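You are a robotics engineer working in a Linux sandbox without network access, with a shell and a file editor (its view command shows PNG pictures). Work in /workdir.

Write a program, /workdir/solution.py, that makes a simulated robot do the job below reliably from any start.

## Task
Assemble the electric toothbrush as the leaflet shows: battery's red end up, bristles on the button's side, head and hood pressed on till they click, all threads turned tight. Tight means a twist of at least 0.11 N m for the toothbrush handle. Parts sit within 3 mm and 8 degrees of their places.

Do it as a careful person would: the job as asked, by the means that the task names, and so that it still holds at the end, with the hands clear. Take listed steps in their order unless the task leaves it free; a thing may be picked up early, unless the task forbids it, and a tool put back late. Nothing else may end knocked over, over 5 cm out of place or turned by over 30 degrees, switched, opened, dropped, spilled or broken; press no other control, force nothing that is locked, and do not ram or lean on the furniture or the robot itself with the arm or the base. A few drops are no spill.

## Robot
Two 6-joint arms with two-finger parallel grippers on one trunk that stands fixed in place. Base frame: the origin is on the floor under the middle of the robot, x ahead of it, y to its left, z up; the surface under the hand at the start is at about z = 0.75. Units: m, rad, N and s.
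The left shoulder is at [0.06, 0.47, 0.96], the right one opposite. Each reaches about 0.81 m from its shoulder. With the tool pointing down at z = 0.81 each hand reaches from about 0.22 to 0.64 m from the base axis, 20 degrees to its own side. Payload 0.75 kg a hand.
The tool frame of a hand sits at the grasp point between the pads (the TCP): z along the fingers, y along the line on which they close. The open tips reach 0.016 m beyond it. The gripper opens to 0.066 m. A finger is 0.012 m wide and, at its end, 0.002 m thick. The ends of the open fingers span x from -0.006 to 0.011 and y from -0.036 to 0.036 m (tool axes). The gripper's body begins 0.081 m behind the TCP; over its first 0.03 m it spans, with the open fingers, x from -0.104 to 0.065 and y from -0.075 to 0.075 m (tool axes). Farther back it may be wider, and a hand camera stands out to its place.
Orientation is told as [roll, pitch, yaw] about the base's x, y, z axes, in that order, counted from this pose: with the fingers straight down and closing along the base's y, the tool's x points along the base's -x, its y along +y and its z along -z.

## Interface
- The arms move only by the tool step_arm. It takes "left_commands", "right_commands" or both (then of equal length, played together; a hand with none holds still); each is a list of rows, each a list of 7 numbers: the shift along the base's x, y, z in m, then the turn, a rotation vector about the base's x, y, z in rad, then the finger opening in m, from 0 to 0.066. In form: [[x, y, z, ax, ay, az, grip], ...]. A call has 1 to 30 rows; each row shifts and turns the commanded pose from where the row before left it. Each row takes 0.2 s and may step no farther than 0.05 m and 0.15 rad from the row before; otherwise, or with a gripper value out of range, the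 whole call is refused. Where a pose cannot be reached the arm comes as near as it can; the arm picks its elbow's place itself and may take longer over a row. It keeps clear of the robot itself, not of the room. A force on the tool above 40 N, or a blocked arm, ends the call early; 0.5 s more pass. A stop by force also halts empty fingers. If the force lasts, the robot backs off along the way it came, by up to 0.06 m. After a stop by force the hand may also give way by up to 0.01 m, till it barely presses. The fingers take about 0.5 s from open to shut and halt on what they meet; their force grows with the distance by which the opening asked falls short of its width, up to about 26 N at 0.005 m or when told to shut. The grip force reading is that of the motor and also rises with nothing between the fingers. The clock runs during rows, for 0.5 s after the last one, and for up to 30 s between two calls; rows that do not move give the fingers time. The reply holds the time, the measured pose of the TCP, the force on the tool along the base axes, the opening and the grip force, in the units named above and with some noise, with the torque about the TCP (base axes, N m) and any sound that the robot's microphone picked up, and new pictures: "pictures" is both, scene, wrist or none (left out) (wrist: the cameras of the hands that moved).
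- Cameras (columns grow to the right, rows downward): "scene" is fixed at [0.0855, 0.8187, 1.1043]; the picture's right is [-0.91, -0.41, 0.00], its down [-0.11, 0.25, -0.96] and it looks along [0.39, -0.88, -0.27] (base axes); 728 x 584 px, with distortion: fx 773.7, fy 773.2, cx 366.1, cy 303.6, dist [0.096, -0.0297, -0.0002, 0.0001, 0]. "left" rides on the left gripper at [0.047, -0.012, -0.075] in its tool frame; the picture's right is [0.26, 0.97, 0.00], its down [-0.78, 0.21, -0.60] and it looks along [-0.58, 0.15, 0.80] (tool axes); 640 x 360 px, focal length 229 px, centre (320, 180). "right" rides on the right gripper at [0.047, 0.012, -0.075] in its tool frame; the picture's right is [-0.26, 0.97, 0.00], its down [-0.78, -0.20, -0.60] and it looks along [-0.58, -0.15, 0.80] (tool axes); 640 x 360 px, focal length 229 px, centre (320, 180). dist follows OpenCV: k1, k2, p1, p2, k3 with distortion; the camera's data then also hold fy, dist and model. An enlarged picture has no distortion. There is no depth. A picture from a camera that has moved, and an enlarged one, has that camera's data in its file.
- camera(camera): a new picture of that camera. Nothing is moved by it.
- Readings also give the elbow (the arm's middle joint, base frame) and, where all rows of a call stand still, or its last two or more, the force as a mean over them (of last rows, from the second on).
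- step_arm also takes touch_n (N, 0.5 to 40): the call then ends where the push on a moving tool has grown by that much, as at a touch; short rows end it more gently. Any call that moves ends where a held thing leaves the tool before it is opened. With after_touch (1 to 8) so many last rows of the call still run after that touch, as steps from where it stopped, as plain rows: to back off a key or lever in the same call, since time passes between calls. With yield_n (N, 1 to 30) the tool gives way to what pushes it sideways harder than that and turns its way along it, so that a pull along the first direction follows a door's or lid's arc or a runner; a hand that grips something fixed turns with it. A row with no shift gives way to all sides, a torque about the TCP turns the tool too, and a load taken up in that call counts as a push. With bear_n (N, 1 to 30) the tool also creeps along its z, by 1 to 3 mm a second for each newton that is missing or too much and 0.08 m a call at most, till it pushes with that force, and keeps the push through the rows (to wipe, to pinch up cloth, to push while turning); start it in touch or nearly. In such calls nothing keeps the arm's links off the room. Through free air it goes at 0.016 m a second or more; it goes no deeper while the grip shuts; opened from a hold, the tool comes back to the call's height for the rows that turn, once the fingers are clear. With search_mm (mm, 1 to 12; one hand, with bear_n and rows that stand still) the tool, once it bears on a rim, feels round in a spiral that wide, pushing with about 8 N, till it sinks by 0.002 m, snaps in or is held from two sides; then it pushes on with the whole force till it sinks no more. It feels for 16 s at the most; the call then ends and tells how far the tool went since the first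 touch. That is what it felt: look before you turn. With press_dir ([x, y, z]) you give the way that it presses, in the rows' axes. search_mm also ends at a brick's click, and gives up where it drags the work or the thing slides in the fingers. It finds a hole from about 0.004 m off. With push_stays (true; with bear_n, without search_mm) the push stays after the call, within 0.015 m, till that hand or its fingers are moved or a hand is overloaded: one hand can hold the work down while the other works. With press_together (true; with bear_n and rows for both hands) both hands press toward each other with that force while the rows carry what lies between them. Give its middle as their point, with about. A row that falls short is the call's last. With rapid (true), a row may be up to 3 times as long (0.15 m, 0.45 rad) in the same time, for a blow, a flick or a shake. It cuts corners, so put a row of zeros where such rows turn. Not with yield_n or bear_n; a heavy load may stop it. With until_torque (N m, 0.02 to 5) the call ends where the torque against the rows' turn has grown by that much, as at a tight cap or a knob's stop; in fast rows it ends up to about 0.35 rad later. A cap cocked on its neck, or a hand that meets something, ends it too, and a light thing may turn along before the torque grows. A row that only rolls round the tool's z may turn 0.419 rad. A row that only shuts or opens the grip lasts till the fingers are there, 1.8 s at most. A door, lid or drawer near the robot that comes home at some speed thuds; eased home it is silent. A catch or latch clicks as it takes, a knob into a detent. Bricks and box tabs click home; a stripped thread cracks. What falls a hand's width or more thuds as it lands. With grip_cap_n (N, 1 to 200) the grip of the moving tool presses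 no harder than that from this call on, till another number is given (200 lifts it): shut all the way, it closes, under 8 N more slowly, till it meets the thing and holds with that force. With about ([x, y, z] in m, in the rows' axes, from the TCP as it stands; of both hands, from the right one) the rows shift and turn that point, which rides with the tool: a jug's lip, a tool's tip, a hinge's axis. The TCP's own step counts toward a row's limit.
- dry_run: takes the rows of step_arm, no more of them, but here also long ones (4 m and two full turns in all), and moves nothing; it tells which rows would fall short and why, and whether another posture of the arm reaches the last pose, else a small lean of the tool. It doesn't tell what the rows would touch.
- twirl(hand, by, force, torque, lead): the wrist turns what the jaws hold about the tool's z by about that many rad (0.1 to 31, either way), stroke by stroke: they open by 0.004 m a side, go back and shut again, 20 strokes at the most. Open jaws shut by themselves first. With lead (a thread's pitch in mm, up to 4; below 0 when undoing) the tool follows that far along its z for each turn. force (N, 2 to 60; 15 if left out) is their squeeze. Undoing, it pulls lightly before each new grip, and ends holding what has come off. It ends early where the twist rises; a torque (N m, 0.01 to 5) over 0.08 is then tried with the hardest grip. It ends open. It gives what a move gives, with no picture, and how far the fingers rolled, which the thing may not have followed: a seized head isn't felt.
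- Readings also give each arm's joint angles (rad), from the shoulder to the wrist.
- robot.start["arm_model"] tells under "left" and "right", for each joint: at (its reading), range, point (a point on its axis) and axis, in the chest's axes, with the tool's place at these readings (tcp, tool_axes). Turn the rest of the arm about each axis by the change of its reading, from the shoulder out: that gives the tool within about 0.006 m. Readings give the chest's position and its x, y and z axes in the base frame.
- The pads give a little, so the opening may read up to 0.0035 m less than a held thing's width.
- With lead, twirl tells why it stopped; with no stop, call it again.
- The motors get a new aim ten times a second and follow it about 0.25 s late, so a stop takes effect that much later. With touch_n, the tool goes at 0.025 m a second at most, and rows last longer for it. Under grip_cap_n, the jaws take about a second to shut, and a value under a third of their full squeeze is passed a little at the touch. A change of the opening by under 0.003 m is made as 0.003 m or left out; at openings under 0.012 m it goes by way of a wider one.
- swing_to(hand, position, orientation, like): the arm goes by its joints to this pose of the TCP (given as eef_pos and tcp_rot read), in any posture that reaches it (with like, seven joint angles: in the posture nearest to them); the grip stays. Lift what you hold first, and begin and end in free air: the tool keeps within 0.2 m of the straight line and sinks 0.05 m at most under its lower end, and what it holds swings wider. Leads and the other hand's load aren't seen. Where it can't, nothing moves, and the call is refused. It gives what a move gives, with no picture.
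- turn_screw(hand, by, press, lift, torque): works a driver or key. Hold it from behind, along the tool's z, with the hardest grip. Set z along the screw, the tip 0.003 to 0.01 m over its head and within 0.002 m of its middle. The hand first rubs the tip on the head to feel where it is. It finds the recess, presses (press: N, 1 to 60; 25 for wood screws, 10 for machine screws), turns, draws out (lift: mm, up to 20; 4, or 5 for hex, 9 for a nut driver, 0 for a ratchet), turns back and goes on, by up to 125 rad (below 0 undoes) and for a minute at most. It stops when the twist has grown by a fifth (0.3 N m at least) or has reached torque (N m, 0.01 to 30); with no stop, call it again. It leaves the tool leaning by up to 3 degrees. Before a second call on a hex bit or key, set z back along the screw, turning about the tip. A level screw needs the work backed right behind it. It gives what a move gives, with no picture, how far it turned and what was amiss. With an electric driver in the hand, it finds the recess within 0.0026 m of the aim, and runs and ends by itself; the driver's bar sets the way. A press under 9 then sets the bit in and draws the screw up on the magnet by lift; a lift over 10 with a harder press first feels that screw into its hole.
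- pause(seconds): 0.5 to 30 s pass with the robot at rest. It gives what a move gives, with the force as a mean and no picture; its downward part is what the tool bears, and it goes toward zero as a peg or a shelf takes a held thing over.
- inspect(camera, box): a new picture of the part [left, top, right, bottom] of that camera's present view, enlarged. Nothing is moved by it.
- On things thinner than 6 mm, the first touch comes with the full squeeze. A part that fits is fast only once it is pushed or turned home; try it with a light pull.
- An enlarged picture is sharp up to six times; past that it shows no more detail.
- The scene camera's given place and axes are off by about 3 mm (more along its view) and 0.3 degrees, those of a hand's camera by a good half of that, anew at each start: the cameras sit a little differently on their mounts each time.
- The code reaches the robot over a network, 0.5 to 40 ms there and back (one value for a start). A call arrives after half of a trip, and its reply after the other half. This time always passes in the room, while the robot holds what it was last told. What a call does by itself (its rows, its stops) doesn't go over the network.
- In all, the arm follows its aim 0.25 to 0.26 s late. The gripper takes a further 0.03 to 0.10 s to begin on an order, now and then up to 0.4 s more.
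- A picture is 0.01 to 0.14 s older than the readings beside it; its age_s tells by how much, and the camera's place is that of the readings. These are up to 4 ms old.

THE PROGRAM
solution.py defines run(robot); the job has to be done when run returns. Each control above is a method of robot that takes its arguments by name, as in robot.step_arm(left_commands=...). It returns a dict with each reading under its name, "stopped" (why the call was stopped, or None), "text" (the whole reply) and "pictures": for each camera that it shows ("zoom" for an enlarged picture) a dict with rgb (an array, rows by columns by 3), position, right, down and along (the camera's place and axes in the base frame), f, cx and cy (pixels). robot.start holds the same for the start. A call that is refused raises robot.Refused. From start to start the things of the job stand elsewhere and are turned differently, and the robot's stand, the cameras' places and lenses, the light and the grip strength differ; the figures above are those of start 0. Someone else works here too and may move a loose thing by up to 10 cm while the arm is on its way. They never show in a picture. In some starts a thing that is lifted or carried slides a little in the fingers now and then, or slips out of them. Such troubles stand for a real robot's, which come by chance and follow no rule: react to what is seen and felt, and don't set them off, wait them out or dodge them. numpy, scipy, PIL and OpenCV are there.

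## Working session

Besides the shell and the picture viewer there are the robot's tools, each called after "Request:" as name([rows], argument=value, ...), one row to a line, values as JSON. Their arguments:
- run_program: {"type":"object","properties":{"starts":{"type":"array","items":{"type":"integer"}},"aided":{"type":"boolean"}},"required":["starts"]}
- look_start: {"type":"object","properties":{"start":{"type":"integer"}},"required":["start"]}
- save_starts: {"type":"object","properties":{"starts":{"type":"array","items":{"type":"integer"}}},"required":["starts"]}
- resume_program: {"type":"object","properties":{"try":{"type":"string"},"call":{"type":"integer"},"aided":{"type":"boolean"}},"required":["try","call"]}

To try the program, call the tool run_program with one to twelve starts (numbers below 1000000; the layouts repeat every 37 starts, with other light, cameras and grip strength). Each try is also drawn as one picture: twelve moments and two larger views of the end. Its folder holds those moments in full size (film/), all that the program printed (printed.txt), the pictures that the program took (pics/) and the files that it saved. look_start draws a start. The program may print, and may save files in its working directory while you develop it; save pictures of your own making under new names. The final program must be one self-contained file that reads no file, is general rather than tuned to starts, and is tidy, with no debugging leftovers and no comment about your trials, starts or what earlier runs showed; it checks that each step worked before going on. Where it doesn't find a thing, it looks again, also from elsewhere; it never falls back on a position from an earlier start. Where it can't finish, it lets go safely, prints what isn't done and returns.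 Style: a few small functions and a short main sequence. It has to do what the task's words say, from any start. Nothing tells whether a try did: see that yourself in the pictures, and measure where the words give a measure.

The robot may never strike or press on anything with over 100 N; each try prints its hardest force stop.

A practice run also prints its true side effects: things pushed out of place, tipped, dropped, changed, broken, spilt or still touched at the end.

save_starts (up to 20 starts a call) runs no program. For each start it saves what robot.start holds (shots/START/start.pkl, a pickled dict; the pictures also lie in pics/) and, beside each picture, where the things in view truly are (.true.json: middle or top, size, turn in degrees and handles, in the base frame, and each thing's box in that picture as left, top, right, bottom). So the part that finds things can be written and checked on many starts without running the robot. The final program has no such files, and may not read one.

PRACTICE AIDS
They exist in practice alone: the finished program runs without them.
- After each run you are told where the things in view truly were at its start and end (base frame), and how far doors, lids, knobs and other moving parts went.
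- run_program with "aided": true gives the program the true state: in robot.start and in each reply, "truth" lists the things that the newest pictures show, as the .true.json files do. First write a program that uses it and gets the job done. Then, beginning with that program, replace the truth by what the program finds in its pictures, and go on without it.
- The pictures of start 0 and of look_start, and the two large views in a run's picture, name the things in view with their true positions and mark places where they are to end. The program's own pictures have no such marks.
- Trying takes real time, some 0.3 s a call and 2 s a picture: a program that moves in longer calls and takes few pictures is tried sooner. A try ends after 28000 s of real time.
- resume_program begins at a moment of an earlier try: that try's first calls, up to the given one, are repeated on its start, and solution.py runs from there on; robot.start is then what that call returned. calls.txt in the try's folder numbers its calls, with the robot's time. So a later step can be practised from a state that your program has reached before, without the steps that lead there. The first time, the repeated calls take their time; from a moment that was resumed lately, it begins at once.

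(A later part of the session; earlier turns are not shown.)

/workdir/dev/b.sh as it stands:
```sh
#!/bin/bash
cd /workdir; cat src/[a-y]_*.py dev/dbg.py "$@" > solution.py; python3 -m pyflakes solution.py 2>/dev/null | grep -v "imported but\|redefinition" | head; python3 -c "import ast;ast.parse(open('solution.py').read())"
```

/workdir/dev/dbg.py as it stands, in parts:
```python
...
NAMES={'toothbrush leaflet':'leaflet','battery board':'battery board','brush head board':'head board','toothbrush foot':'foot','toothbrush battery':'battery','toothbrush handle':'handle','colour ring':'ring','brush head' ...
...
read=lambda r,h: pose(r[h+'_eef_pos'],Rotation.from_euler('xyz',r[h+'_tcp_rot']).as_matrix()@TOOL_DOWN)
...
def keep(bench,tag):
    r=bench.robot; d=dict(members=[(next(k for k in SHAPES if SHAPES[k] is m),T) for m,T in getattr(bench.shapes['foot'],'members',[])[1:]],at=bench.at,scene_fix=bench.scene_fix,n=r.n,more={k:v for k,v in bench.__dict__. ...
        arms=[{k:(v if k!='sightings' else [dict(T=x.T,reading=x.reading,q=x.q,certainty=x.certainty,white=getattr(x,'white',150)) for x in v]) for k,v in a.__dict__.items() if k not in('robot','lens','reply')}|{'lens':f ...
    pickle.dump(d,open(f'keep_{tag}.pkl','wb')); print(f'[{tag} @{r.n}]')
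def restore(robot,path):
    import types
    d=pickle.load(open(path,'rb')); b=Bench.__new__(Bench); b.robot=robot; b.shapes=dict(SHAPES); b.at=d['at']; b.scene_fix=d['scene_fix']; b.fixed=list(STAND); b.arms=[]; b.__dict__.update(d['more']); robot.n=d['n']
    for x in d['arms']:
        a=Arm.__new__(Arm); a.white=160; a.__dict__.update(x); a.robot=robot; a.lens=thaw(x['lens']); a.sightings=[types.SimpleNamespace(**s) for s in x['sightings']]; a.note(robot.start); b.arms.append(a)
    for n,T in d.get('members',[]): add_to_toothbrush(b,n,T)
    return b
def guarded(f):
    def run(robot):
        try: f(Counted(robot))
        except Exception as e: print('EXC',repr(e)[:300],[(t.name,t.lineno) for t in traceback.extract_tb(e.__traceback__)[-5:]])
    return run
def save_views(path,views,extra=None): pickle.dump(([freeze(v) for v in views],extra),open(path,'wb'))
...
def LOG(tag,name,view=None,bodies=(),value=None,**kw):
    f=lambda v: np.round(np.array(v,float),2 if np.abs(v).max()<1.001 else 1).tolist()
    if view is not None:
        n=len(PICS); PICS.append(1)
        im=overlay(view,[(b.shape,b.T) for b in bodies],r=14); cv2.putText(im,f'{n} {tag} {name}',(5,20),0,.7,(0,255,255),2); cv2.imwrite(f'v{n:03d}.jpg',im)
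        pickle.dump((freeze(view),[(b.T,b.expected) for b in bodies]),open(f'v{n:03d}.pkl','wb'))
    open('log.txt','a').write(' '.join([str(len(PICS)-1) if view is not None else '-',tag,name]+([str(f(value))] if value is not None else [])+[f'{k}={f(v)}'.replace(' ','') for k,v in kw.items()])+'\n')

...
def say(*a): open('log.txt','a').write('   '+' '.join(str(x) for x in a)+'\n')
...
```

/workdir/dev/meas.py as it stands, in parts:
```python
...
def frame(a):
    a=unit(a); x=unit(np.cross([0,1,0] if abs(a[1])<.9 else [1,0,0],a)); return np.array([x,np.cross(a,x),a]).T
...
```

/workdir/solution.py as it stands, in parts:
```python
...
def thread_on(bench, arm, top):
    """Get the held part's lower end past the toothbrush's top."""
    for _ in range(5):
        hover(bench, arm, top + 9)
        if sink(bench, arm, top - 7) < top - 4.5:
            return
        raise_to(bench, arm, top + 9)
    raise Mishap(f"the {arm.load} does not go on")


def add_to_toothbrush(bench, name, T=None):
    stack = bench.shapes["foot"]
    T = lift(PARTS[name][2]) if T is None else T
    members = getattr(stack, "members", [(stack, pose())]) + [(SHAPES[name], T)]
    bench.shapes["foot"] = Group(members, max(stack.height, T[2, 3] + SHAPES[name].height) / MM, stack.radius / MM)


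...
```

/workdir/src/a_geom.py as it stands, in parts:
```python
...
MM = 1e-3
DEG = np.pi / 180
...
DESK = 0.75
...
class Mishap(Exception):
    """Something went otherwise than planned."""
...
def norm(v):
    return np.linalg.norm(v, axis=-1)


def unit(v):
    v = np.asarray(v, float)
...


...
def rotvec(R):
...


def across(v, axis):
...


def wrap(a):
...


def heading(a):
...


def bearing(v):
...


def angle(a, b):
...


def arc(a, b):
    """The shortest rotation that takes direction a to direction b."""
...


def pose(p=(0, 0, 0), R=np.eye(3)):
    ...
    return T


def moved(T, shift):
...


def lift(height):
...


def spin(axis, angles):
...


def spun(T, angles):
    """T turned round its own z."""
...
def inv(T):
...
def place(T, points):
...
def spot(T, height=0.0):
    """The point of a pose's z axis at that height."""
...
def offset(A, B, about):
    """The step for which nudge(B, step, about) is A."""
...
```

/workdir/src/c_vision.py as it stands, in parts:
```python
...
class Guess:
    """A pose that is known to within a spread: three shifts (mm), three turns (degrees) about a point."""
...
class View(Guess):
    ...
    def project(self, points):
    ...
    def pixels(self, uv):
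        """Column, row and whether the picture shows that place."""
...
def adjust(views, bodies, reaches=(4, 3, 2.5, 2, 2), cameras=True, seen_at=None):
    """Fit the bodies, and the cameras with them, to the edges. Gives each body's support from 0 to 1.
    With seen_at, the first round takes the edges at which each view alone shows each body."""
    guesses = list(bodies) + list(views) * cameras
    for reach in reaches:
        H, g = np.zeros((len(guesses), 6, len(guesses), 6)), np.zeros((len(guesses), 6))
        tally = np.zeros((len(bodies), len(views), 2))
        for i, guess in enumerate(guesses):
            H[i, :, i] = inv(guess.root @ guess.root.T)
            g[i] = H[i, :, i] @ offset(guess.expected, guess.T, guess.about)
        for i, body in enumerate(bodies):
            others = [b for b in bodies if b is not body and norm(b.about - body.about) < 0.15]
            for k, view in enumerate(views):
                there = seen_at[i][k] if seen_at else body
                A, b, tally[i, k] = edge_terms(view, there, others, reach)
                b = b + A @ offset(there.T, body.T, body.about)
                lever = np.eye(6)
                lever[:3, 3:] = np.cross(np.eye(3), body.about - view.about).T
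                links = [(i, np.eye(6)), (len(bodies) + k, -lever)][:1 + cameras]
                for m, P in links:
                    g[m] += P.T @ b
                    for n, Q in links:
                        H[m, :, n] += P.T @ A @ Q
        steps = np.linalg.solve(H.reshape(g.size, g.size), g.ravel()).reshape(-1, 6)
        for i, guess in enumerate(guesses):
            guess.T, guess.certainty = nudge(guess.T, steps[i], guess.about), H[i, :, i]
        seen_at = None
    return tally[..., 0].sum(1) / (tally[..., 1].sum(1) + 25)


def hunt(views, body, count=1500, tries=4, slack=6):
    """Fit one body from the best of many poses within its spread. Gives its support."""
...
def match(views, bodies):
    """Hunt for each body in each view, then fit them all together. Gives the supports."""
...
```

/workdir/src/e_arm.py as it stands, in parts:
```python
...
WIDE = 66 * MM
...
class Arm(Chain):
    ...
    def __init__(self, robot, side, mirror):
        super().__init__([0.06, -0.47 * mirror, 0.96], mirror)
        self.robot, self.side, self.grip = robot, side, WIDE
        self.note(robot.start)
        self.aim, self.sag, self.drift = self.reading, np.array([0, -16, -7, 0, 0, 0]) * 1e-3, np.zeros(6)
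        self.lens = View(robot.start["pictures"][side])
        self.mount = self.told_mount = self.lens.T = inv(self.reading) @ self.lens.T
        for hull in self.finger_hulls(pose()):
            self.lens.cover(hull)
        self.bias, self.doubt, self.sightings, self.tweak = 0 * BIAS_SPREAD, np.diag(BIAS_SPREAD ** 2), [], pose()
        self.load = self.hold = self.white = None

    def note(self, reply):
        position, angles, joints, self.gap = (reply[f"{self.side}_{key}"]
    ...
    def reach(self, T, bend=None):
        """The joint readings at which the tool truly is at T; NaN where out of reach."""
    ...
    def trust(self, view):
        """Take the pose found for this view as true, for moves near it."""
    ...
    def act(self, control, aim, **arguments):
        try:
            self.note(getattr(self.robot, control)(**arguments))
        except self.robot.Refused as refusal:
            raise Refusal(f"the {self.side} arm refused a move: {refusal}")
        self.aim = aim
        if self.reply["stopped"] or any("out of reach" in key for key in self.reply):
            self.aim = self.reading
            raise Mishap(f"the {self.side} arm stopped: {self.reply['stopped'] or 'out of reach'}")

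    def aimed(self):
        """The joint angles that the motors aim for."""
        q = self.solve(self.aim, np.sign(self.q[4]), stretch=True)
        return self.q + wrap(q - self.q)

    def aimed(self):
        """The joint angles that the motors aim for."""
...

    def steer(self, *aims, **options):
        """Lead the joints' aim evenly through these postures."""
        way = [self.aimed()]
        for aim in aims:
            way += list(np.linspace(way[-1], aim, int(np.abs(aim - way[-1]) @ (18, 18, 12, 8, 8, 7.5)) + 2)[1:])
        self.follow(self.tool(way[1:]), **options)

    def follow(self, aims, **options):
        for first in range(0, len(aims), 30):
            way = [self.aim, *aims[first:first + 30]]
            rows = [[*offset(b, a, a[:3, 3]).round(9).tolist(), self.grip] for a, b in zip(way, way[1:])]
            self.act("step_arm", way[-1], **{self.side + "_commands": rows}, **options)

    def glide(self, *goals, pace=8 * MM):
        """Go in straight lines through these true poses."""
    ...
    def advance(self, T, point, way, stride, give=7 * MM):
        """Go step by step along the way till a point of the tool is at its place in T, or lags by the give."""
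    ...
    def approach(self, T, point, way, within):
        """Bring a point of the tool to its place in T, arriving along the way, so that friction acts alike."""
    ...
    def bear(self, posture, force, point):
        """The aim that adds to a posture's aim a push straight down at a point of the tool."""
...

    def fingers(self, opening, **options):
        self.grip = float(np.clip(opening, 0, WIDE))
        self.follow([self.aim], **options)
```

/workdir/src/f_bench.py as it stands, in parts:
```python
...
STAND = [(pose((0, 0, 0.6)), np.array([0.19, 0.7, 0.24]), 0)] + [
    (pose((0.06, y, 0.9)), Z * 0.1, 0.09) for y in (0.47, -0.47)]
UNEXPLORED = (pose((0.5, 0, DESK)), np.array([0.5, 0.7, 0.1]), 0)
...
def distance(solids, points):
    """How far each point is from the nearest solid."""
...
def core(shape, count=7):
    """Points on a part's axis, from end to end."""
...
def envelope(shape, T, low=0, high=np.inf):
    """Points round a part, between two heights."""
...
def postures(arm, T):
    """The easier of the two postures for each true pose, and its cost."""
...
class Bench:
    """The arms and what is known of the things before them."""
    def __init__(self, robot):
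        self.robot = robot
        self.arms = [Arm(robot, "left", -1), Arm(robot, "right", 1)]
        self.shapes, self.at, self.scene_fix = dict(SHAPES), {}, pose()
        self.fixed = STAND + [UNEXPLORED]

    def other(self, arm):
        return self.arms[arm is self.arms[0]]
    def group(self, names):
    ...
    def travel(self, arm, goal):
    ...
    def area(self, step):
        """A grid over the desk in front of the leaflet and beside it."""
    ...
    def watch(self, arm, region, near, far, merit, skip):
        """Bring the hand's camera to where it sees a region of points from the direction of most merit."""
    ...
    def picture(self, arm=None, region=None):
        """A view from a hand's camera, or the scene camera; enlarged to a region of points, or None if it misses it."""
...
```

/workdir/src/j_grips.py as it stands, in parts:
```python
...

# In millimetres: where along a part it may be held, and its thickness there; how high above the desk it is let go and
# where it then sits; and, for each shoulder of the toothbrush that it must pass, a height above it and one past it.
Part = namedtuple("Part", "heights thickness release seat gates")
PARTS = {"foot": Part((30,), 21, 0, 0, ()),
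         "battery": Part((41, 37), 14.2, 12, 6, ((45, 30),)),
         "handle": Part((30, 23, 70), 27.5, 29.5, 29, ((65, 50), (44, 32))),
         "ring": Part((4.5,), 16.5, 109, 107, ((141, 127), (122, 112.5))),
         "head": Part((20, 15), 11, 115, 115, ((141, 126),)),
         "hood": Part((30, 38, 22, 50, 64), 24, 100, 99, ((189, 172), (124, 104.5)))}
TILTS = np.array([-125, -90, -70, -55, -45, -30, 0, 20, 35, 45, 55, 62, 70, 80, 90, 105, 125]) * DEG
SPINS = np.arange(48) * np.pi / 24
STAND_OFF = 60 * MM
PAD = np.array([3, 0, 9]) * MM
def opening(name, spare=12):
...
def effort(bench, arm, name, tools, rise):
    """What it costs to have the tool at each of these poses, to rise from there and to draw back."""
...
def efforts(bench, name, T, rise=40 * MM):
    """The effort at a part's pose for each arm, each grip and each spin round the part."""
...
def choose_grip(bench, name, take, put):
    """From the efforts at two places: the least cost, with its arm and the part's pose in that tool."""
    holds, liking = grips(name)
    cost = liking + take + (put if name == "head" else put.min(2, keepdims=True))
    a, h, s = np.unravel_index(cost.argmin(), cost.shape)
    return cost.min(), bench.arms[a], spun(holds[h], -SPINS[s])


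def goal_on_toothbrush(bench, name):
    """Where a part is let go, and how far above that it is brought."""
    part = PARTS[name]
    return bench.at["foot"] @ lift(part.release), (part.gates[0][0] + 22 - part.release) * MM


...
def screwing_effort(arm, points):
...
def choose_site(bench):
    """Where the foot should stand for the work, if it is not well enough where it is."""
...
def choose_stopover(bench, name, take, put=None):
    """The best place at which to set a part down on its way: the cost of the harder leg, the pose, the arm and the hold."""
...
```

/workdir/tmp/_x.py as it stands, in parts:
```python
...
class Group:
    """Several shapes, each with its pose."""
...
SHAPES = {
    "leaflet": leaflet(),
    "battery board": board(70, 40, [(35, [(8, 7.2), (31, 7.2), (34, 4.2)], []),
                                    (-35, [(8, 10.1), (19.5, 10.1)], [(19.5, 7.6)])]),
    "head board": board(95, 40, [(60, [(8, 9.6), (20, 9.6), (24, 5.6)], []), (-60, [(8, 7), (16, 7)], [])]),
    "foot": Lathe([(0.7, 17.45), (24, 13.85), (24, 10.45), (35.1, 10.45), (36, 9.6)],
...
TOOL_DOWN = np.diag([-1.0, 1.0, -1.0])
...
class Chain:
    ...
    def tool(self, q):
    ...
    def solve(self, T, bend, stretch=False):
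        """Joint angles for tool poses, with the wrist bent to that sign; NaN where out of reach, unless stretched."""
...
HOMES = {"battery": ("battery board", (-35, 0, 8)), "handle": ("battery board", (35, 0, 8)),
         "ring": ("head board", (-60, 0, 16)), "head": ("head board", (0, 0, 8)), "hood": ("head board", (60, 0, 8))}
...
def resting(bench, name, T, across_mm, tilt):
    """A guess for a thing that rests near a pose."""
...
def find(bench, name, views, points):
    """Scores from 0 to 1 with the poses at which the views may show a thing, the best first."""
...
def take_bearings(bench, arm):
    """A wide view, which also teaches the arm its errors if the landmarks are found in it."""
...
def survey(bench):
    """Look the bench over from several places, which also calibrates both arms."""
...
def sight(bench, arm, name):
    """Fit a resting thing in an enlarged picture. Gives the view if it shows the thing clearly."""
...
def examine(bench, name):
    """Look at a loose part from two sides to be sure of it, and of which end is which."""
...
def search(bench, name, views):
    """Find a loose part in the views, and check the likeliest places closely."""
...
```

View /workdir/start0/pics/000_scene.png

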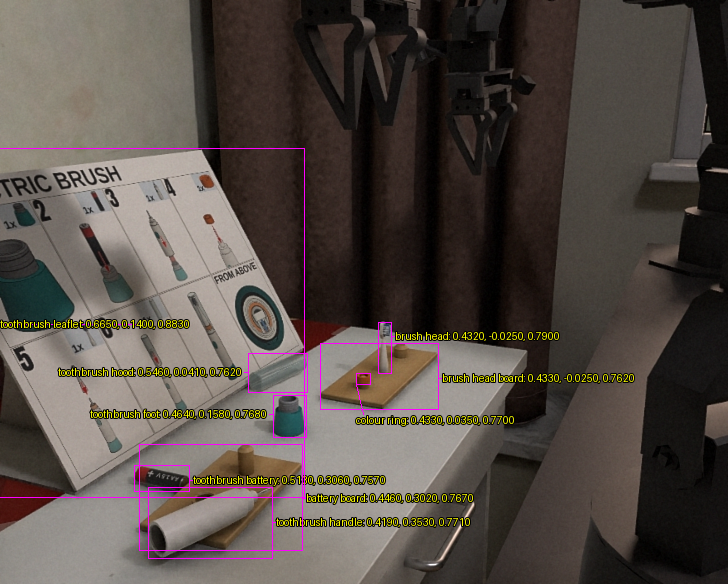

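```bash
cd /workdir; grep -h "heard" runs/*/log.txt | sort | uniq -c | sort -rn | head; grep -h "stopped\|reach" runs/*/log.txt | head; cat runs/029_start42/log.txt | head -50; tail -32 runs/038_start42/log.txt | cut -c1-260
```

```text
      1    !531 step_arm {'heard': 'snap'}
      1    !408 step_arm {'heard': 'snap'}
   push5 q5 -2.0 z 107.1 xy [368.7 -34.9] F [-0.8, -1.1, 10.5] Mz -0.01 [367, -34, 768, -75, 0] [367, -35, 833, 128, 0]
   push10 q5 -2.0 z 107.0 xy [368.8 -35. ] F [3.3, 4.8, 19.0] Mz 0.06 [367, -34, 768, -75, 0] [367, -35, 833, 128, 0]
   push15 q5 -2.0 z 106.8 xy [368.6 -35.2] F [4.3, 4.9, 23.2] Mz 0.01 [367, -34, 768, -75, 0] [367, -35, 833, 128, 0]
   turn q5 -0.91 z 106.4 xy [368.3 -35.1] F [-0.8, -0.4, 22.2] Mz 0.1 [367, -35, 768, -76, 0] [367, -35, 832, 65, 0]
   turn q5 0.19 z 105.6 xy [368.  -35.1] F [5.5, 8.0, 24.9] Mz 0.04 [367, -35, 768, -76, 0] [367, -35, 832, 3, 0]
   turn q5 1.29 z 105.2 xy [367.7 -34.6] F [3.9, 4.1, 22.5] Mz 0.05 [366, -35, 768, -77, 0] [366, -35, 832, -61, 0]
   turn q5 2.39 z 104.9 xy [368.4 -34.8] F [1.3, 1.3, 20.0] Mz 0.02 [366, -35, 768, -78, 0] [367, -35, 831, -124, 0]
   back q5 -2.0 z 102.1 xy [368.5 -37. ] F [1.4, 1.5, 0.9] Mz 0.0 [366, -35, 768, -78, 0] [366, -35, 831, -124, 0]
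   turn q5 -0.91 z 100.9 xy [367.4 -37. ] F [-4.2, -5.0, 15.7] Mz 0.05 [366, -36, 768, -79, 1] [365, -36, 831, 174, 1]
   turn q5 0.19 z 100.5 xy [366.6 -36.3] F [-4.2, -5.5, 16.2] Mz 0.07 [366, -37, 768, -80, 1] [365, -36, 830, 111, 1]
   turn q5 1.29 z 100.0 xy [366.3 -35.6] F [1.2, 2.5, 16.9] Mz 0.09 [366, -37, 768, -82, 1] [365, -36, 830, 48, 1]
   turn q5 2.39 z 99.4 xy [367.5 -36.1] F [-3.3, -5.6, 14.7] Mz 0.03 [365, -38, 768, -83, 0] [366, -37, 830, -15, 1]
   back q5 -2.0 z 101.5 xy [368.6 -36.9] F [3.9, 5.9, 0.0] Mz 0.08 [365, -38, 768, -83, 0] [365, -38, 830, -15, 0]
   push5 q5 -2.0 z 99.7 xy [367.8 -37.8] F [1.3, 3.6, 4.9] Mz 0.06 [364, -38, 768, -83, 0] [365, -38, 830, -15, 1]
   push10 q5 -2.0 z 99.5 xy [367.8 -37.8] F [1.6, 1.3, 10.0] Mz -0.03 [364, -38, 768, -83, 0] [365, -38, 830, -15, 1]
   push15 q5 -2.0 z 99.2 xy [367.7 -37.8] F [6.1, 6.1, 19.2] Mz 0.09 [364, -38, 768, -83, 0] [364, -38, 830, -15, 1]
   push20 q5 -2.0 z 99.1 xy [367.7 -37.8] F [6.9, 8.3, 24.7] Mz 0.01 [364, -38, 768, -83, 0] [364, -38, 829, -15, 0]
   push25 q5 -2.0 z 98.9 xy [367.5 -38. ] F [-2.5, -1.4, 26.6] Mz 0.04 [364, -38, 768, -83, 0] [364, -38, 829, -15, 0]
   turn q5 -0.91 z 98.5 xy [366.8 -39.4] F [-4.8, -6.0, 26.0] Mz 0.09 [364, -39, 768, -83, 0] [364, -38, 829, -78, 0]
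   turn q5 0.18 z 97.9 xy [365.7 -38.4] F [4.4, 4.5, 29.7] Mz 0.06 [364, -38, 768, -84, 1] [365, -38, 829, -141, 1]
   turn q5 1.29 z 97.2 xy [365.1 -37.5] F [0.0, 1.3, 26.5] Mz 0.06 [364, -38, 768, -84, 0] [364, -38, 828, 156, 0]
   turn q5 2.38 z 96.9 xy [364.9 -37.8] F [-4.1, -4.0, 25.9] Mz 0.17 [363, -40, 768, -122, 0] [363, -40, 828, 94, 0]
   back q5 -1.99 z 101.4 xy [368.2 -37.4] F [-1.6, -2.4, 0.3] Mz 0.02 [364, -40, 768, -123, 0] [364, -40, 828, 93, 0]
   turn q5 -0.92 z 99.3 xy [366.2 -38.1] F [3.2, 3.3, 30.0] Mz 0.24 [363, -37, 768, 179, 0] [364, -37, 828, 31, 0]
   turn q5 0.18 z 99.1 xy [365.5 -37.7] F [-0.2, -1.0, 29.7] Mz 0.15 [365, -37, 768, 116, 0] [365, -37, 828, -32, 0]
   turn q5 1.27 z 98.9 xy [365.9 -37.3] F [2.7, 2.9, 31.9] Mz 0.23 [365, -38, 768, 54, 0] [366, -38, 828, -94, 0]
   turn q5 2.38 z 98.7 xy [366.3 -37.4] F [4.2, 6.0, 31.2] Mz 0.22 [364, -40, 768, -10, 0] [364, -40, 828, -157, 0]
   back q5 -2.0 z 101.3 xy [368.1 -37.6] F [-4.9, -6.4, -1.2] Mz -0.04 [365, -38, 768, -11, 0] [365, -38, 828, -159, 0]
   turn q5 -0.92 z 100.3 xy [366. -38.] F [-5.8, -6.2, 27.1] Mz 0.2 [363, -37, 768, -72, 0] [364, -37, 828, 141, 0]
   turn q5 0.17 z 99.5 xy [365.5 -37.5] F [3.9, 6.4, 30.9] Mz 0.28 [364, -37, 768, -132, 0] [365, -37, 828, 80, 0]
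   turn q5 1.28 z 99.2 xy [365.6 -36.8] F [1.9, 3.7, 32.1] Mz 0.3 [365, -38, 768, 165, 0] [365, -38, 828, 17, 0]
   turn q5 2.38 z 98.7 xy [366.4 -37. ] F [2.5, 3.8, 30.6] Mz 0.34 [365, -39, 768, 102, 0] [365, -39, 828, -46, 0]
   back q5 -1.99 z 101.5 xy [367.8 -37.3] F [0.3, 1.8, 1.3] Mz 0.01 [365, -39, 768, 101, 0] [365, -39, 828, -47, 0]
   adv 16.1/1.2 12.1/1.2 9.0/1.2 6.2/1.2 1.7/2.1 1.3/0.7 0.1/1.0
6 measure hood [0.5, 0.4]
7 measure hood [0.5, 0.4] change=[0.05,0.29,0.06,-0.02,0.14,0.01] off=[-2.9,-2.8,186.9] tilt=[0.63,-0.13]
   adv 16.4/1.7 13.1/1.1 10.7/0.9 6.6/1.3 3.4/1.4 0.8/1.8 -1.7/0.5
8 measure hood [0.36, 0.37]
9 measure hood [0.36, 0.37] change=[-0.37,-0.26,0.04,0.02,0.71,0.21] off=[-0.8,-1.7,185.9] tilt=[1.2,0.5]
   adv 11.0/1.8 6.9/1.3 3.7/1.7 1.0/0.6 -1.2/0.7
   adv 17.3/0.3 14.3/0.7 11.3/0.5 8.6/0.8 7.0/1.1 3.1/1.1 -0.3/0.4
   sunk 149.66533493984102
10 measure hood [0.35, 0.17]
11 measure hood [0.35, 0.17] change=[0.9,-0.7,3.5,0.2,1.0,-0.5] off=[5.5,8.9,152.5] tilt=[1.6,1.3]
   adv 29.0/6.7 27.3/2.6 26.9/0.8 23.2/0.2 19.8/0.8 16.1/1.0 11.7/1.4 7.1/1.9 3.3/1.0 0.8/0.7 1.0/0.7 0.3/0.6
   sunk 122.0639750077317
12 measure hood [0.54, 0.3]
13 measure hood [0.54, 0.3] change=[-0.5,0.8,-3.8,-0.2,-2.2,0.4] off=[-5.7,-8.0,118.8] tilt=[1.2,-0.7]
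   adv 17.4/3.2 13.3/1.7 9.7/0.0 7.5/0.6 4.3/0.4 1.7/0.5 -0.5/0.6
   sunk 98.45343882507285
14 measure hood [0.52, 0.38]
15 measure hood [0.52, 0.38] change=[0.05,-0.12,-0.14,0.05,0.3,-0.01] off=[-0.2,-0.3,100.6] tilt=[1.1,-0.8]
   f 3 tip [ -0.1  -0.2 100.2] rot [ 0.2 -0.2 -0.2] F [-1.3, -2.7, 4.0] gap 0.0223 dq [ 0. -5. -4. -4.  9.  3.]
   f 6 tip [ 0.6 -0.6 99.9] rot [ 0.1 -0.5 -0.2] F [-1.6, -2.3, 10.2] gap 0.0223 dq [ 2.  1.  1. -4. 14.  7.]
   f 9 tip [ 0.7 -0.6 99.6] rot [ 0.1 -0.5 -0.2] F [-0.5, -1.5, 14.4] gap 0.0223 dq [ 2.  6.  5. -5. 21.  7.]
   f 12 tip [ 0.6 -0.7 99.4] rot [ 0.2 -0.3 -0.2] F [1.7, 1.9, 15.7] gap 0.0223 dq [ 2. 13.  9. -6. 27.  3.]
   !531 step_arm {'heard': 'snap'}
   f 15 tip [ 0.7 -1.1 98.4] rot [-0.  -0.4  0. ] F [-1.8, -0.2, 20.2] gap 0.0223 dq [ 6. 18. 14.  2. 30.  4.]
16 measure hood [0.5, 0.31]
17 measure hood [0.5, 0.31] change=[-0.57,-0.14,0.18,-0.02,0.07,-0.03] off=[3.4,2.3,99.1] tilt=[0.66,-0.73]
   truth [('foot', [0.363, -0.041, 0.768], 103.0, 0), ('hood', [0.365, -0.042, 0.891], 79.0, 1)]
   f 8 tip [ 3.5  2.3 99.2] rot [-0.  -0.5 -0. ] F [0.8, 0.7, 6.6] gap 0.0223 dq [ 6.  3.  4.  4. 18.  4.]
   f 0 tip [ 3.7  2.3 99.6] rot [-0.  -0.5 -0. ] F [-1.4, -1.9, -0.8] gap 0.0223 dq [  6. -16.  -7.   7.   4.   5.]
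   truth [('foot', [0.363, -0.04, 0.768], 103.0, 0), ('hood', [0.363, -0.04, 0.892], 79.0, 0)]
18 sight foot 0.29
```

```bash
cd /workdir; python3 - <<'EOF'
import re
def sub(f,a,b,cnt=1):
    s=open(f).read(); assert a in s,(f,a); open(f,'w').write(s.replace(a,b,cnt))
sub('src/e_arm.py','''    def aimed(self):
        """The joint angles that the motors aim for."""
        q = self.solve(self.aim, np.sign(self.q[4]), stretch=True)
        return self.q + wrap(q - self.q)

''','')
sub('src/e_arm.py','''        self.load = self.hold = self.white = None
''','''        self.load = self.hold = self.white = None
        self.clicked = False
''')
sub('src/e_arm.py','''        self.aim = aim
        if self.reply["stopped"]''','''        self.aim = aim
        self.clicked |= any(sound in str(self.reply.get("heard")) for sound in ("snap", "click"))
        if self.reply["stopped"]''')
sub('src/e_arm.py','''    def fingers(self, opening, **options):
        self.grip = float(np.clip(opening, 0, WIDE))
        self.follow([self.aim], **options)
''','''    def relaxed(self):
        """The aim at which the arm stays where it is and presses on nothing."""
        return self.q + self.sag

    def roll(self, aim, by):
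        """Roll the wrist round the tool's z from this aim. Gives the mean twist that it takes."""
        twists = []
        for share in np.arange(1, 7) / 6:
            self.steer(aim + np.eye(6)[5] * self.mirror * by * share)
            twists.append(abs(self.reply[self.side + "_moment"] @ self.reading[:3, 2]))
        LOG('roll', '', twists)
        return np.mean(twists)

    def fingers(self, opening):
        self.grip = float(np.clip(opening, 0, WIDE))
        self.follow([self.aim])
''')
sub('src/e_arm.py','''    def steer(self, *aims, **options):''','''    def steer(self, *aims):''')
sub('src/e_arm.py','''self.follow(self.tool(way[1:]), **options)''','''self.follow(self.tool(way[1:]))''')
sub('src/e_arm.py','''    def follow(self, aims, **options):''','''    def follow(self, aims):''')
sub('src/e_arm.py','''**{self.side + "_commands": rows}, **options)''','''**{self.side + "_commands": rows})''')
sub('src/f_bench.py','''        self.fixed = STAND + [UNEXPLORED]

''','''        self.fixed, self.built = STAND + [UNEXPLORED], {"foot": 0}

    def note_seat(self, name, height):
        """Count a part as belonging to the toothbrush, which goes by the foot's name, at this height (mm)."""
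        self.built[name] = height
        members = [(SHAPES[part], lift(z)) for part, z in self.built.items() if part != "battery" or name == part]
        self.shapes["foot"] = Group(members, max(T[2, 3] + shape.height for shape, T in members) / MM, 17.45)

''')
sub('src/c_vision.py','norm(b.about - body.about) < 0.15','norm((b.about - body.about)[:2]) < 0.15')
sub('src/j_grips.py','''# In millimetres: where along a part it may be held, and its thickness there; how high above the desk it is let go and
# where it then sits; and, for each shoulder of the toothbrush that it must pass, a height above it and one past it.
Part = namedtuple("Part", "heights thickness release seat gates")
PARTS = {"foot": Part((30,), 21, 0, 0, ()),
         "battery": Part((41, 37), 14.2, 12, 6, ((45, 30),)),
         "handle": Part((30, 23, 70), 27.5, 29.5, 29, ((65, 50), (44, 32))),
         "ring": Part((4.5,), 16.5, 109, 107, ((141, 127), (122, 112.5))),
         "head": Part((20, 15), 11, 115, 115, ((141, 126),)),
         "hood": Part((30, 38, 22, 50, 64), 24, 100, 99, ((189, 172), (124, 104.5)))}
''','''# In millimetres: where along a part it may be held, and its thickness there; how high above the desk it sits on the
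# toothbrush, and the heights at which it halts on its way down. Last, the most that it is pressed with (N).
Part = namedtuple("Part", "heights thickness seat stops press")
PARTS = {"foot": Part((30,), 21, 0, (), 0),
         "battery": Part((41, 37), 14.2, 6, (45, 12), 0),
         "handle": Part((30, 23, 70), 27.5, 29, (65, 44, 29.5), 0),
         "ring": Part((4.5,), 16.5, 107, (141, 122, 109), 0),
         "head": Part((20, 15), 11, 115, (141, 116), 18),
         "hood": Part((30, 38, 22, 50, 64), 24, 99, (189, 150, 124, 101), 27)}
''')
sub('src/j_grips.py','''(put if name == "head" else put.min(2, keepdims=True))''','''put.min(2, keepdims=True)''')
sub('src/j_grips.py','''    part = PARTS[name]
    return bench.at["foot"] @ lift(part.release), (part.gates[0][0] + 22 - part.release) * MM
''','''    stops = PARTS[name].stops
    return bench.at["foot"] @ lift(stops[-1]), (stops[0] + 22 - stops[-1]) * MM
''')
EOF
cat > src/k_handling.py <<'EOF'


# --------------------------------------------------------- taking and putting

def grip_point(arm):
    """Where the held part's axis passes between the pads, in the tool's frame."""
    return spot(arm.hold, (PAD - spot(arm.hold)) @ arm.hold[:3, 2])


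def look_at(bench, arm, name):
    """See where a thing stands to this hand."""
    view = sight(bench, arm, name)
    if view is None:
        raise Mishap(f"the {name} is not where it was")
    arm.trust(view)
    return view


def shut_on(arm, name):
    arm.fingers(0)
    LOG('gap', name, gap=arm.gap * 1e3, force=arm.reply[arm.side + '_grasp_force'])
    if not -5 < arm.gap / MM - PARTS[name].thickness < 4:
        raise Mishap(f"the fingers missed the {name}")


def pick(bench, arm, name, hold):
    """Grip a part so that it has this pose in the tool's frame."""
    T = bench.at[name] @ inv(hold)
    arm.fingers(opening(name))
    bench.travel(arm, arm.reach(T @ lift(-STAND_OFF / MM), np.sign(postures(arm, T)[0][4])))
    look_at(bench, arm, name)
    T, arm.hold = bench.at[name] @ inv(hold), hold
    arm.approach(T, grip_point(arm), T[:3, 2], 2.2 * MM)
    LOG('grasp', name, miss=arm.miss(T, grip_point(arm)) * 1e3, turn=offset(T, arm.T, T[:3, 3])[3:] / DEG)
    shut_on(arm, name)
    H = inv(arm.T) @ bench.at.pop(name)
    arm.hold = pose(spot(H) * (1, 0, 1), arc(H[:3, 2], H[:3, 2] * (1, 0, 1)) @ H[:3, :3])
    arm.load, arm.clicked = name, False


def rise(arm, by):
    arm.glide(moved(arm.T, Z * by), pace=4 * MM)


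def held(arm, slide):
    """A guess for the part in the hand, which may have slid by some millimetres."""
    T = arm.T @ arm.hold
    side = unit(across(arm.T[:3, 1], T[:3, 2]))
    axes = np.stack([np.cross(side, T[:3, 2]), side, T[:3, 2]], 1)
    return Guess(T, place(arm.T, grip_point(arm)), (slide, 0.7, slide, 1, 1.5 * slide, 2), SHAPES[arm.load], axes)


def check_load(bench, arm):
    """See how the part lies in the fingers."""
    view = bench.picture(arm, envelope(SHAPES[arm.load], arm.T @ arm.hold))
    near, far = held(arm, 1.5), held(arm, 5)
    support, body = max((hunt([view], near, 2000, 4, 8) + 0.04, near), (hunt([view], far, 5000, 5, 8), far),
                        key=lambda fit: fit[0])
    LOG('load', arm.load, view, [body], support, change=offset(body.T, body.expected, body.about) * np.repeat([1e3, 1 / DEG], 3))
    if support > 0.3:
        arm.hold = inv(arm.T) @ body.T


def tool_for(arm, T):
    """The tool's pose, near its present one, that has the held part at T; round parts may be spun."""
    now = arm.T @ arm.hold
    if arm.load != "head":
        T = pose(spot(T), arc(now[:3, 2], T[:3, 2]) @ now[:3, :3])
    return T @ inv(arm.hold)


def carry(bench, arm, parts, height):
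    """Bring the held part to a height over the easiest of these poses."""
    tools = parts @ inv(arm.hold)
    cost = effort(bench, arm, arm.load, tools, height)
    if np.isinf(cost.min()):
        raise Mishap(f"the {arm.load} cannot be put in its place as it is held")
    T = tools[cost.argmin()]
    bench.travel(arm, arm.reach(moved(T, Z * height), np.sign(postures(arm, T)[0][4])))
    return parts[cost.argmin()]


def let_go(bench, arm, spare):
    """Open the fingers and draw the hand back along them."""
    arm.steer(arm.relaxed())
    arm.load = None
    arm.fingers(arm.gap + spare * MM)
    arm.glide(arm.T @ lift(-STAND_OFF / MM), pace=4 * MM)


def put_down(bench, arm, T):
    """Set the held part on the desk at T, spun as suits the arm."""
    name = arm.load
    T = carry(bench, arm, spun(T, SPINS), 40 * MM)
    check_load(bench, arm)
    view = take_bearings(bench, arm)
    if view:
        arm.trust(view)
    goal, point = T @ inv(arm.hold), grip_point(arm)
    arm.approach(moved(goal, Z * 5 * MM), point, -Z, 4 * MM)
    arm.advance(moved(goal, -Z * 3 * MM), point, -Z, 2 * MM, give=4 * MM)
    LOG('down', name, miss=arm.miss(goal, point) * 1e3)
    bench.at[name] = T
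    let_go(bench, arm, 14)
    look_at(bench, arm, name)


def move(bench, name, T, arm, hold):
    LOG('move', name, to=spot(T) * 1e3, axis=T[:3, 2], tilt=np.arctan2(-hold[0, 2], -hold[2, 2]) / DEG, left=arm.mirror < 0)
    pick(bench, arm, name, hold)
    rise(arm, 40 * MM)
    put_down(bench, arm, T)


def make_room(bench, name):
    """Move aside the loose part that lies closest to this one."""
    axis = place(bench.at[name], core(SHAPES[name]))
    for other in sorted(set(bench.at) & set(HOMES) - {name}, key=lambda n: distance(bench.group([n]).solids, axis).min()):
        cost, *how = choose_stopover(bench, other, efforts(bench, other, bench.at[other]))
        if np.isfinite(cost):
            return move(bench, other, *how)
    raise Mishap(f"the {name} cannot be gripped where it is")


def plan_grip(bench, name):
    """The arm and the hold that take a part to the toothbrush; things are moved first where there is no good one."""
    for changes_left in (3, 2, 1, 0):
        take, put = efforts(bench, name, bench.at[name]), efforts(bench, name, *goal_on_toothbrush(bench, name))
        cost, arm, hold = choose_grip(bench, name, take, put)
        LOG('grip', name, cost=min(cost, 99), tilt=np.arctan2(-hold[0, 2], -hold[2, 2]) / DEG, left=arm.mirror < 0, take=min(take.min(), 99))
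        if cost < 4 or not changes_left:
            break
        detour, *how = choose_stopover(bench, name, take, put)
        if detour < min(cost - 1, 6):
            move(bench, name, *how)
        elif cost < 6:
            break
        else:
            make_room(bench, name)
    if np.isinf(cost):
        raise Mishap(f"the {name} cannot be brought to the toothbrush")
    return arm, hold
EOF
cat > src/l_build.py <<'EOF'


# ----------------------------------------------------- building the toothbrush

BUTTON = np.array([0, -13.8, 76.5]) * MM
TIGHT = 0.14


def joint_region(bench, name, T):
    """Points round the lower end of a part at T and round the toothbrush below it."""
    stack = bench.shapes["foot"]
    low = min(spot(T)[2] - DESK, stack.height) - 35 * MM - 0.7 * SHAPES[name].height
    return np.vstack([envelope(SHAPES[name], T, high=65 * MM), envelope(stack, bench.at["foot"], low)])


def stand_by(bench, arm, name, T, near=0.2):
    """Let the other hand's camera watch a part at T and the toothbrush, from the side."""
    own = unit(across(place(arm.T, arm.mount[:3, 3]) - spot(bench.at["foot"]), Z))
    front = -bench.at["foot"][:3, 1] * (name == "head")
    bench.watch(bench.other(arm), joint_region(bench, name, T), near, near + 0.13,
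                lambda d: 3 * np.abs(np.cross(own, unit(d))[:, 2]) - 4 * norm(d) + unit(d) @ front, ["foot"])


def see_joint(bench, arm, name, part):
    """Fit a part and the toothbrush together, in both hands' pictures. Gives the part's support."""
    base = resting(bench, "foot", bench.at["foot"], 2, 0.1)
    views = [bench.picture(a, joint_region(bench, name, part.T)) for a in (arm, bench.other(arm))]
    if None in views:
        raise Mishap("the toothbrush is out of sight")
    supports = match(views, [part, base])
    for view in views:
        LOG('joint', name, view, [part, base], supports, **({} if view is views[0] else dict(change=offset(part.T, part.expected, part.about) * np.repeat([1e3, 1 / DEG], 3), off=(spot(part.T) - spot(base.T)) * 1e3, tilt=part.T[:2, 2] / DEG, spin=rotvec((inv(base.T) @ part.T)[:3, :3])[2] / DEG)))
    if supports[1] < 0.2:
        raise Mishap("the toothbrush is not where it was")
    arm.trust(views[0])
    bench.at["foot"] = base.T
    return supports[0]


def measure(bench, arm):
    """See how the held part stands to the toothbrush."""
    for _ in range(2):
        part = held(arm, 1.5)
        if see_joint(bench, arm, arm.load, part) > 0.25:
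            arm.hold = inv(arm.T) @ part.T
            return
        check_load(bench, arm)
    raise Mishap(f"the {arm.load} is not to be seen in the hand")


def on_toothbrush(bench, T):
    """How high (mm) a part at T is on the toothbrush, or None if it is not on it."""
    x, y, z = spot(inv(bench.at["foot"]) @ T)
    if np.hypot(x, y) < 8 * MM and 0 < z < bench.shapes["foot"].height and T[2, 2] > 0.9:
        return z / MM


def tip_height(arm):
    return (spot(arm.T @ arm.hold)[2] - DESK) / MM


def over_axis(bench, arm, height):
    """The tool's pose that has the held part upright on the toothbrush's axis; the hood makes way for the bristles."""
    aside = -3 * Y * (arm.load == "hood" and height > 140)
    return tool_for(arm, bench.at["foot"] @ pose((aside + height * Z) * MM))


def hover(bench, arm, height):
    """Bring the held part's lower end down to this height over the toothbrush, by sight."""
    for _ in range(5):
        measure(bench, arm)
        T, tip = over_axis(bench, arm, height), spot(arm.hold)
        miss, tilt = arm.miss(T, tip), norm(offset(T, arm.T, tip)[3:])
        if norm(miss[:2]) < 2 * MM and abs(miss[2]) < 4 * MM and tilt < 1.8 * DEG:
            return
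        arm.approach(T, tip, -Z, 2 * MM)


def sink(bench, arm):
    """Lower the held part from stop to stop, looking at each. Tells whether it got down."""
    part = PARTS[arm.load]
    for height in part.stops[1:]:
        if height < tip_height(arm):
            arm.advance(over_axis(bench, arm, height), spot(arm.hold), -Z, 3 * MM, give=8 * MM)
            measure(bench, arm)
            if tip_height(arm) > height + 3:
                return False
    return True


def thread_on(bench, arm):
    """Get the held part down onto the toothbrush; where it catches, lift it and aim anew."""
    first = PARTS[arm.load].stops[0]
    for _ in range(4):
        if on_toothbrush(bench, arm.T @ arm.hold) is None:
            hover(bench, arm, first)
        else:
            measure(bench, arm)
        if sink(bench, arm) or arm.clicked:
            return
        LOG('caught', arm.load, at=tip_height(arm))
        rise(arm, (first + 10 - tip_height(arm)) * MM)
    raise Mishap(f"the {arm.load} does not go on")


def press_home(arm):
    """Press the held part down, harder and harder, till it clicks."""
    rest = arm.relaxed()
    for force in range(6, PARTS[arm.load].press + 1, 3):
        if not arm.clicked:
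            arm.steer(arm.bear(rest, force, spot(arm.hold)))
            LOG('press', arm.load, f=force, tip=tip_height(arm), F=arm.reply[arm.side + '_force'], gap=arm.gap * 1e3)


def see_seat(bench, arm, name, height):
    """The pose of a part that is expected on the toothbrush at about this height."""
    T = bench.at["foot"] @ lift(height)
    part = Guess(T, spot(T), (1.5, 1.5, 3, 1, 1, 4), SHAPES[name])
    if see_joint(bench, arm, name, part) < 0.25 or on_toothbrush(bench, part.T) is None:
        raise Mishap(f"the {name} is not on the toothbrush")
    return part.T


def clasp(bench, arm, height, roll):
    """The tool's pose on the toothbrush's axis with the fingers straight down, and the wrist at this roll."""
    T = pose(spot(bench.at["foot"], height * MM), TOOL_DOWN)
    return spun(T, roll - arm.mirror * arm.reach(T, 1)[5])


def wrist_arm(bench):
    return min(bench.arms, key=lambda arm: screwing_effort(arm, spot(bench.at["foot"])))


def go_above(bench, arm, roll):
    arm.fingers(opening("handle"))
    bench.travel(arm, arm.reach(clasp(bench, arm, 155, roll), 1))


def twist_handle(bench, arm, by, force):
    """Grip the handle from above, clear of its button, push and turn it. Gives the twist that it took."""
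    T = clasp(bench, arm, bench.built["handle"] + 80, arm.mirror * arm.q[5])
    arm.approach(T, PAD * Z, -Z, 1.5 * MM)
    LOG('clasp', '', miss=arm.miss(T, PAD * Z) * 1e3, tilt=arm.T[:2, 2] / DEG)
    shut_on(arm, "handle")
    aim = arm.bear(arm.relaxed(), force, 0 * Z)
    arm.steer(aim)
    twist = arm.roll(aim, by)
    LOG('twist', '', twist, F=arm.reply[arm.side + '_force'], z=(arm.T[2, 3] - DESK) * 1e3)
    let_go(bench, arm, 16)
    return twist


def screw_tight(bench):
    """Screw the handle down, pushing so that the desk holds the foot, till the twist is enough."""
    arm, force = wrist_arm(bench), 21
    go_above(bench, arm, -2.6)
    stand_by(bench, arm, "handle", bench.at["foot"] @ lift(60), near=0.28)
    idle, twist = arm.roll(arm.aimed(), 1), 0
    for _ in range(14):
        go_above(bench, arm, -2.6)
        height = bench.built.pop("handle")
        bench.note_seat("foot", 0)
        try:
            height = on_toothbrush(bench, see_seat(bench, arm, "handle", height))
        finally:
            bench.note_seat("handle", height)
        if height < 25.2 and twist > TIGHT:
            return bench.note_seat("handle", 24)
        force = min(force + 3 * (height < 25.2), 33)
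        twist = twist_handle(bench, arm, 5.2, force) - idle
    raise Mishap("the handle does not get tight")


def find_button(bench, view):
    """Turn the foot's frame till its -y points to the button. Tells whether the view shows all its width."""
    base = spot(bench.at["foot"])
    sides = bearing(view.T[:3, 3] - base) + np.arange(-62, 63) * DEG
    points = base + norm(BUTTON[:2]) * heading(sides)[:, None] + Z * (BUTTON[2] + np.arange(-6, 7)[:, None] * MM)
    u, v, seen = view.pixels(view.project(points))
    teal = (seen & (view.tone[v, u, 1] < -0.2 * view.tone[v, u, 0])).sum(1)
    LOG('button', '', count=teal.sum(), width=(teal > 3).sum(), at=sides @ teal / (teal.sum() + 1e-9) / DEG, off=(sides @ teal / (teal.sum() + 1e-9) - sides[62]) / DEG)
    if teal.sum() < 120:
        return False
    side = sides @ teal / teal.sum()
    bench.at["foot"] = pose(base, spin(Z, side + np.pi / 2))
    return abs(side - sides[62]) < 36 * DEG and seen[np.abs(sides - side) < 25 * DEG].mean() > 0.95


def turn_button(bench, side):
    """Turn the toothbrush on the desk till its button points to this side."""
    arm = wrist_arm(bench)
    for roll in (0, 1.05, -1.05, 2.1, -2.1, 2.8):
        go_above(bench, arm, roll)
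        if find_button(bench, look_at(bench, arm, "foot")):
            break
    by = wrap(bearing(-bench.at["foot"][:3, 1]) - side)
    if abs(by) > 10 * DEG:
        go_above(bench, arm, -by / 2)
        look_at(bench, arm, "foot")
        twist_handle(bench, arm, by, 0)
        bench.at["foot"] = spun(bench.at["foot"], -by)


def face_button(bench, arm, hold):
    """Turn the button to where the bristles of a head in this hold go best, and see exactly where it points."""
    T, height = goal_on_toothbrush(bench, "head")
    fronts = -spun(T, SPINS)[:, :3, 1]
    cost = np.minimum(effort(bench, arm, "head", spun(T, SPINS) @ inv(hold), height), 9) + 2 * np.maximum(fronts[:, 0], 0)
    front = fronts[sum(np.roll(cost, k) for k in (-1, 0, 0, 1)).argmin()]
    watcher = min(bench.arms, key=lambda a: angle(across(a.shoulder - spot(T), Z), front))
    for _ in range(3):
        turn_button(bench, bearing(front))
        region = envelope(bench.shapes["foot"], bench.at["foot"], 40 * MM, 110 * MM)
        bench.watch(watcher, region, 0.14, 0.26, lambda d: 5 * unit(across(d, Z)) @ front + unit(d) @ front, ["foot"])
        if find_button(bench, look_at(bench, watcher, "foot")) and angle(-bench.at["foot"][:3, 1], front) < 20 * DEG:
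            return
    raise Mishap("the button is not to be seen")


def fetch(bench, name):
    arm, hold = plan_grip(bench, name)
    if name == "head" and on_toothbrush(bench, bench.at[name]) is None:
        face_button(bench, arm, hold)
    pick(bench, arm, name, hold)
    if on_toothbrush(bench, arm.T @ arm.hold) is None:
        rise(arm, 40 * MM)
    return arm


def fit_part(bench, name):
    """Put a part on the toothbrush, and see that it sits in its place."""
    part = PARTS[name]
    arm = next((arm for arm in bench.arms if arm.load == name), None) or fetch(bench, name)
    KEEP(bench, name + '_held')
    T, height = goal_on_toothbrush(bench, name)
    if on_toothbrush(bench, arm.T @ arm.hold) is None:
        carry(bench, arm, spun(T, SPINS[:1 if name == "head" else None]), height)
    stand_by(bench, arm, name, bench.at["foot"] @ lift((part.stops[0] + part.seat) / 2))
    check_load(bench, arm)
    KEEP(bench, name + '_brought')
    thread_on(bench, arm)
    press_home(arm)
    let_go(bench, arm, 22)
    bench.at[name] = see_seat(bench, arm, name, part.seat)
    height = on_toothbrush(bench, bench.at[name])
    if not (arm.clicked if part.press else height < part.seat + 2.5):
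        raise Mishap(f"the {name} is not home")
    del bench.at[name]
    bench.note_seat(name, part.seat)


def place_foot(bench):
    """Stand the foot where both arms can work on it."""
    site = choose_site(bench)
    if site is not None:
        cost, arm, hold = choose_grip(bench, "foot", efforts(bench, "foot", bench.at["foot"]), efforts(bench, "foot", site))
        if np.isfinite(cost):
            move(bench, "foot", site, arm, hold)
EOF
cat > src/m_main.py <<'EOF'


# ------------------------------------------------------------------- the job

def take_stock(bench, views):
    """Find the parts that are neither built in nor in a hand."""
    names = [name for name in ("ring", "battery", "handle", "head", "hood")
             if name not in bench.built and name not in [arm.load for arm in bench.arms]]
    for name in names:
        bench.at.pop(name, None)
    for name in names:
        score, T = find(bench, name, views, bench.area(5 * MM))[0]
        LOG('find', name, score, at=spot(T, SHAPES[name].height / 2) * 1e3, axis=T[:3, 2])
        if score > 0.15:
            bench.at[name] = T
    bench.fixed = STAND
    for name in names:
        if not (name in bench.at and examine(bench, name)):
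            search(bench, name, views)


STEPS = [("standing the foot", place_foot, ()), ("the battery", fit_part, ("battery",)), ("the handle", fit_part, ("handle",)),
         ("screwing the handle tight", screw_tight, ()), ("the ring", fit_part, ("ring",)),
         ("the head", fit_part, ("head",)), ("the hood", fit_part, ("hood",))]
EOF
python3 - <<'EOF'
s=open('/workdir/dev/dbg.py').read()
s=s.replace("members=[(next(k for k in SHAPES if SHAPES[k] is m),T) for m,T in getattr(bench.shapes['foot'],'members',[])[1:]],","")
s=s.replace("    for n,T in d.get('members',[]): add_to_toothbrush(b,n,T)\n","""    if not hasattr(b,'built'): b.built={'foot':0}
    for a in b.arms: a.__dict__.setdefault('clicked',False)
    if len(b.built)>1: b.note_seat(*list(b.built.items())[-1])
""")
s=s.replace("print(f'[{tag} @{r.n}]')","say(f'[{tag} @{r.n} t={time.process_time():.0f}]')")
s+='''
KEEP=keep
def true_all(bench,tag):
    r=bench.robot.camera(camera='scene')
    if 'truth' in r: say('TRUTH',tag,' '.join(f"{NAMES[t['name']]}{[round(c*1e3) for c in t['centre']]}y{t['yaw']:.0f}t{t['tilt']}".replace(' ','') for t in r['truth'] if NAMES.get(t['name']) in PARTS))
'''
open('/workdir/dev/dbg.py','w').write(s)
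EOF
cat > dev/f1.py <<'EOF'
def main(robot):
    bench=Bench(robot); views=survey(bench); save_views('views.pkl',views,bench.at); take_stock(bench,views); true_all(bench,'stock')
    say('AT',{n:(spot(T,SHAPES[n].height/2)*1e3).round().astype(int).tolist() for n,T in bench.at.items() if n in PARTS})
    for k,(what,f,a) in enumerate(STEPS):
        bench.step=k; keep(bench,f's{k}'); print(f'{k}@{robot.n}',end=' '); f(bench,*a); true_all(bench,what)
    keep(bench,'end')
run=guarded(main)
EOF
dev/b.sh dev/f1.py
```

```text
(no output)
```

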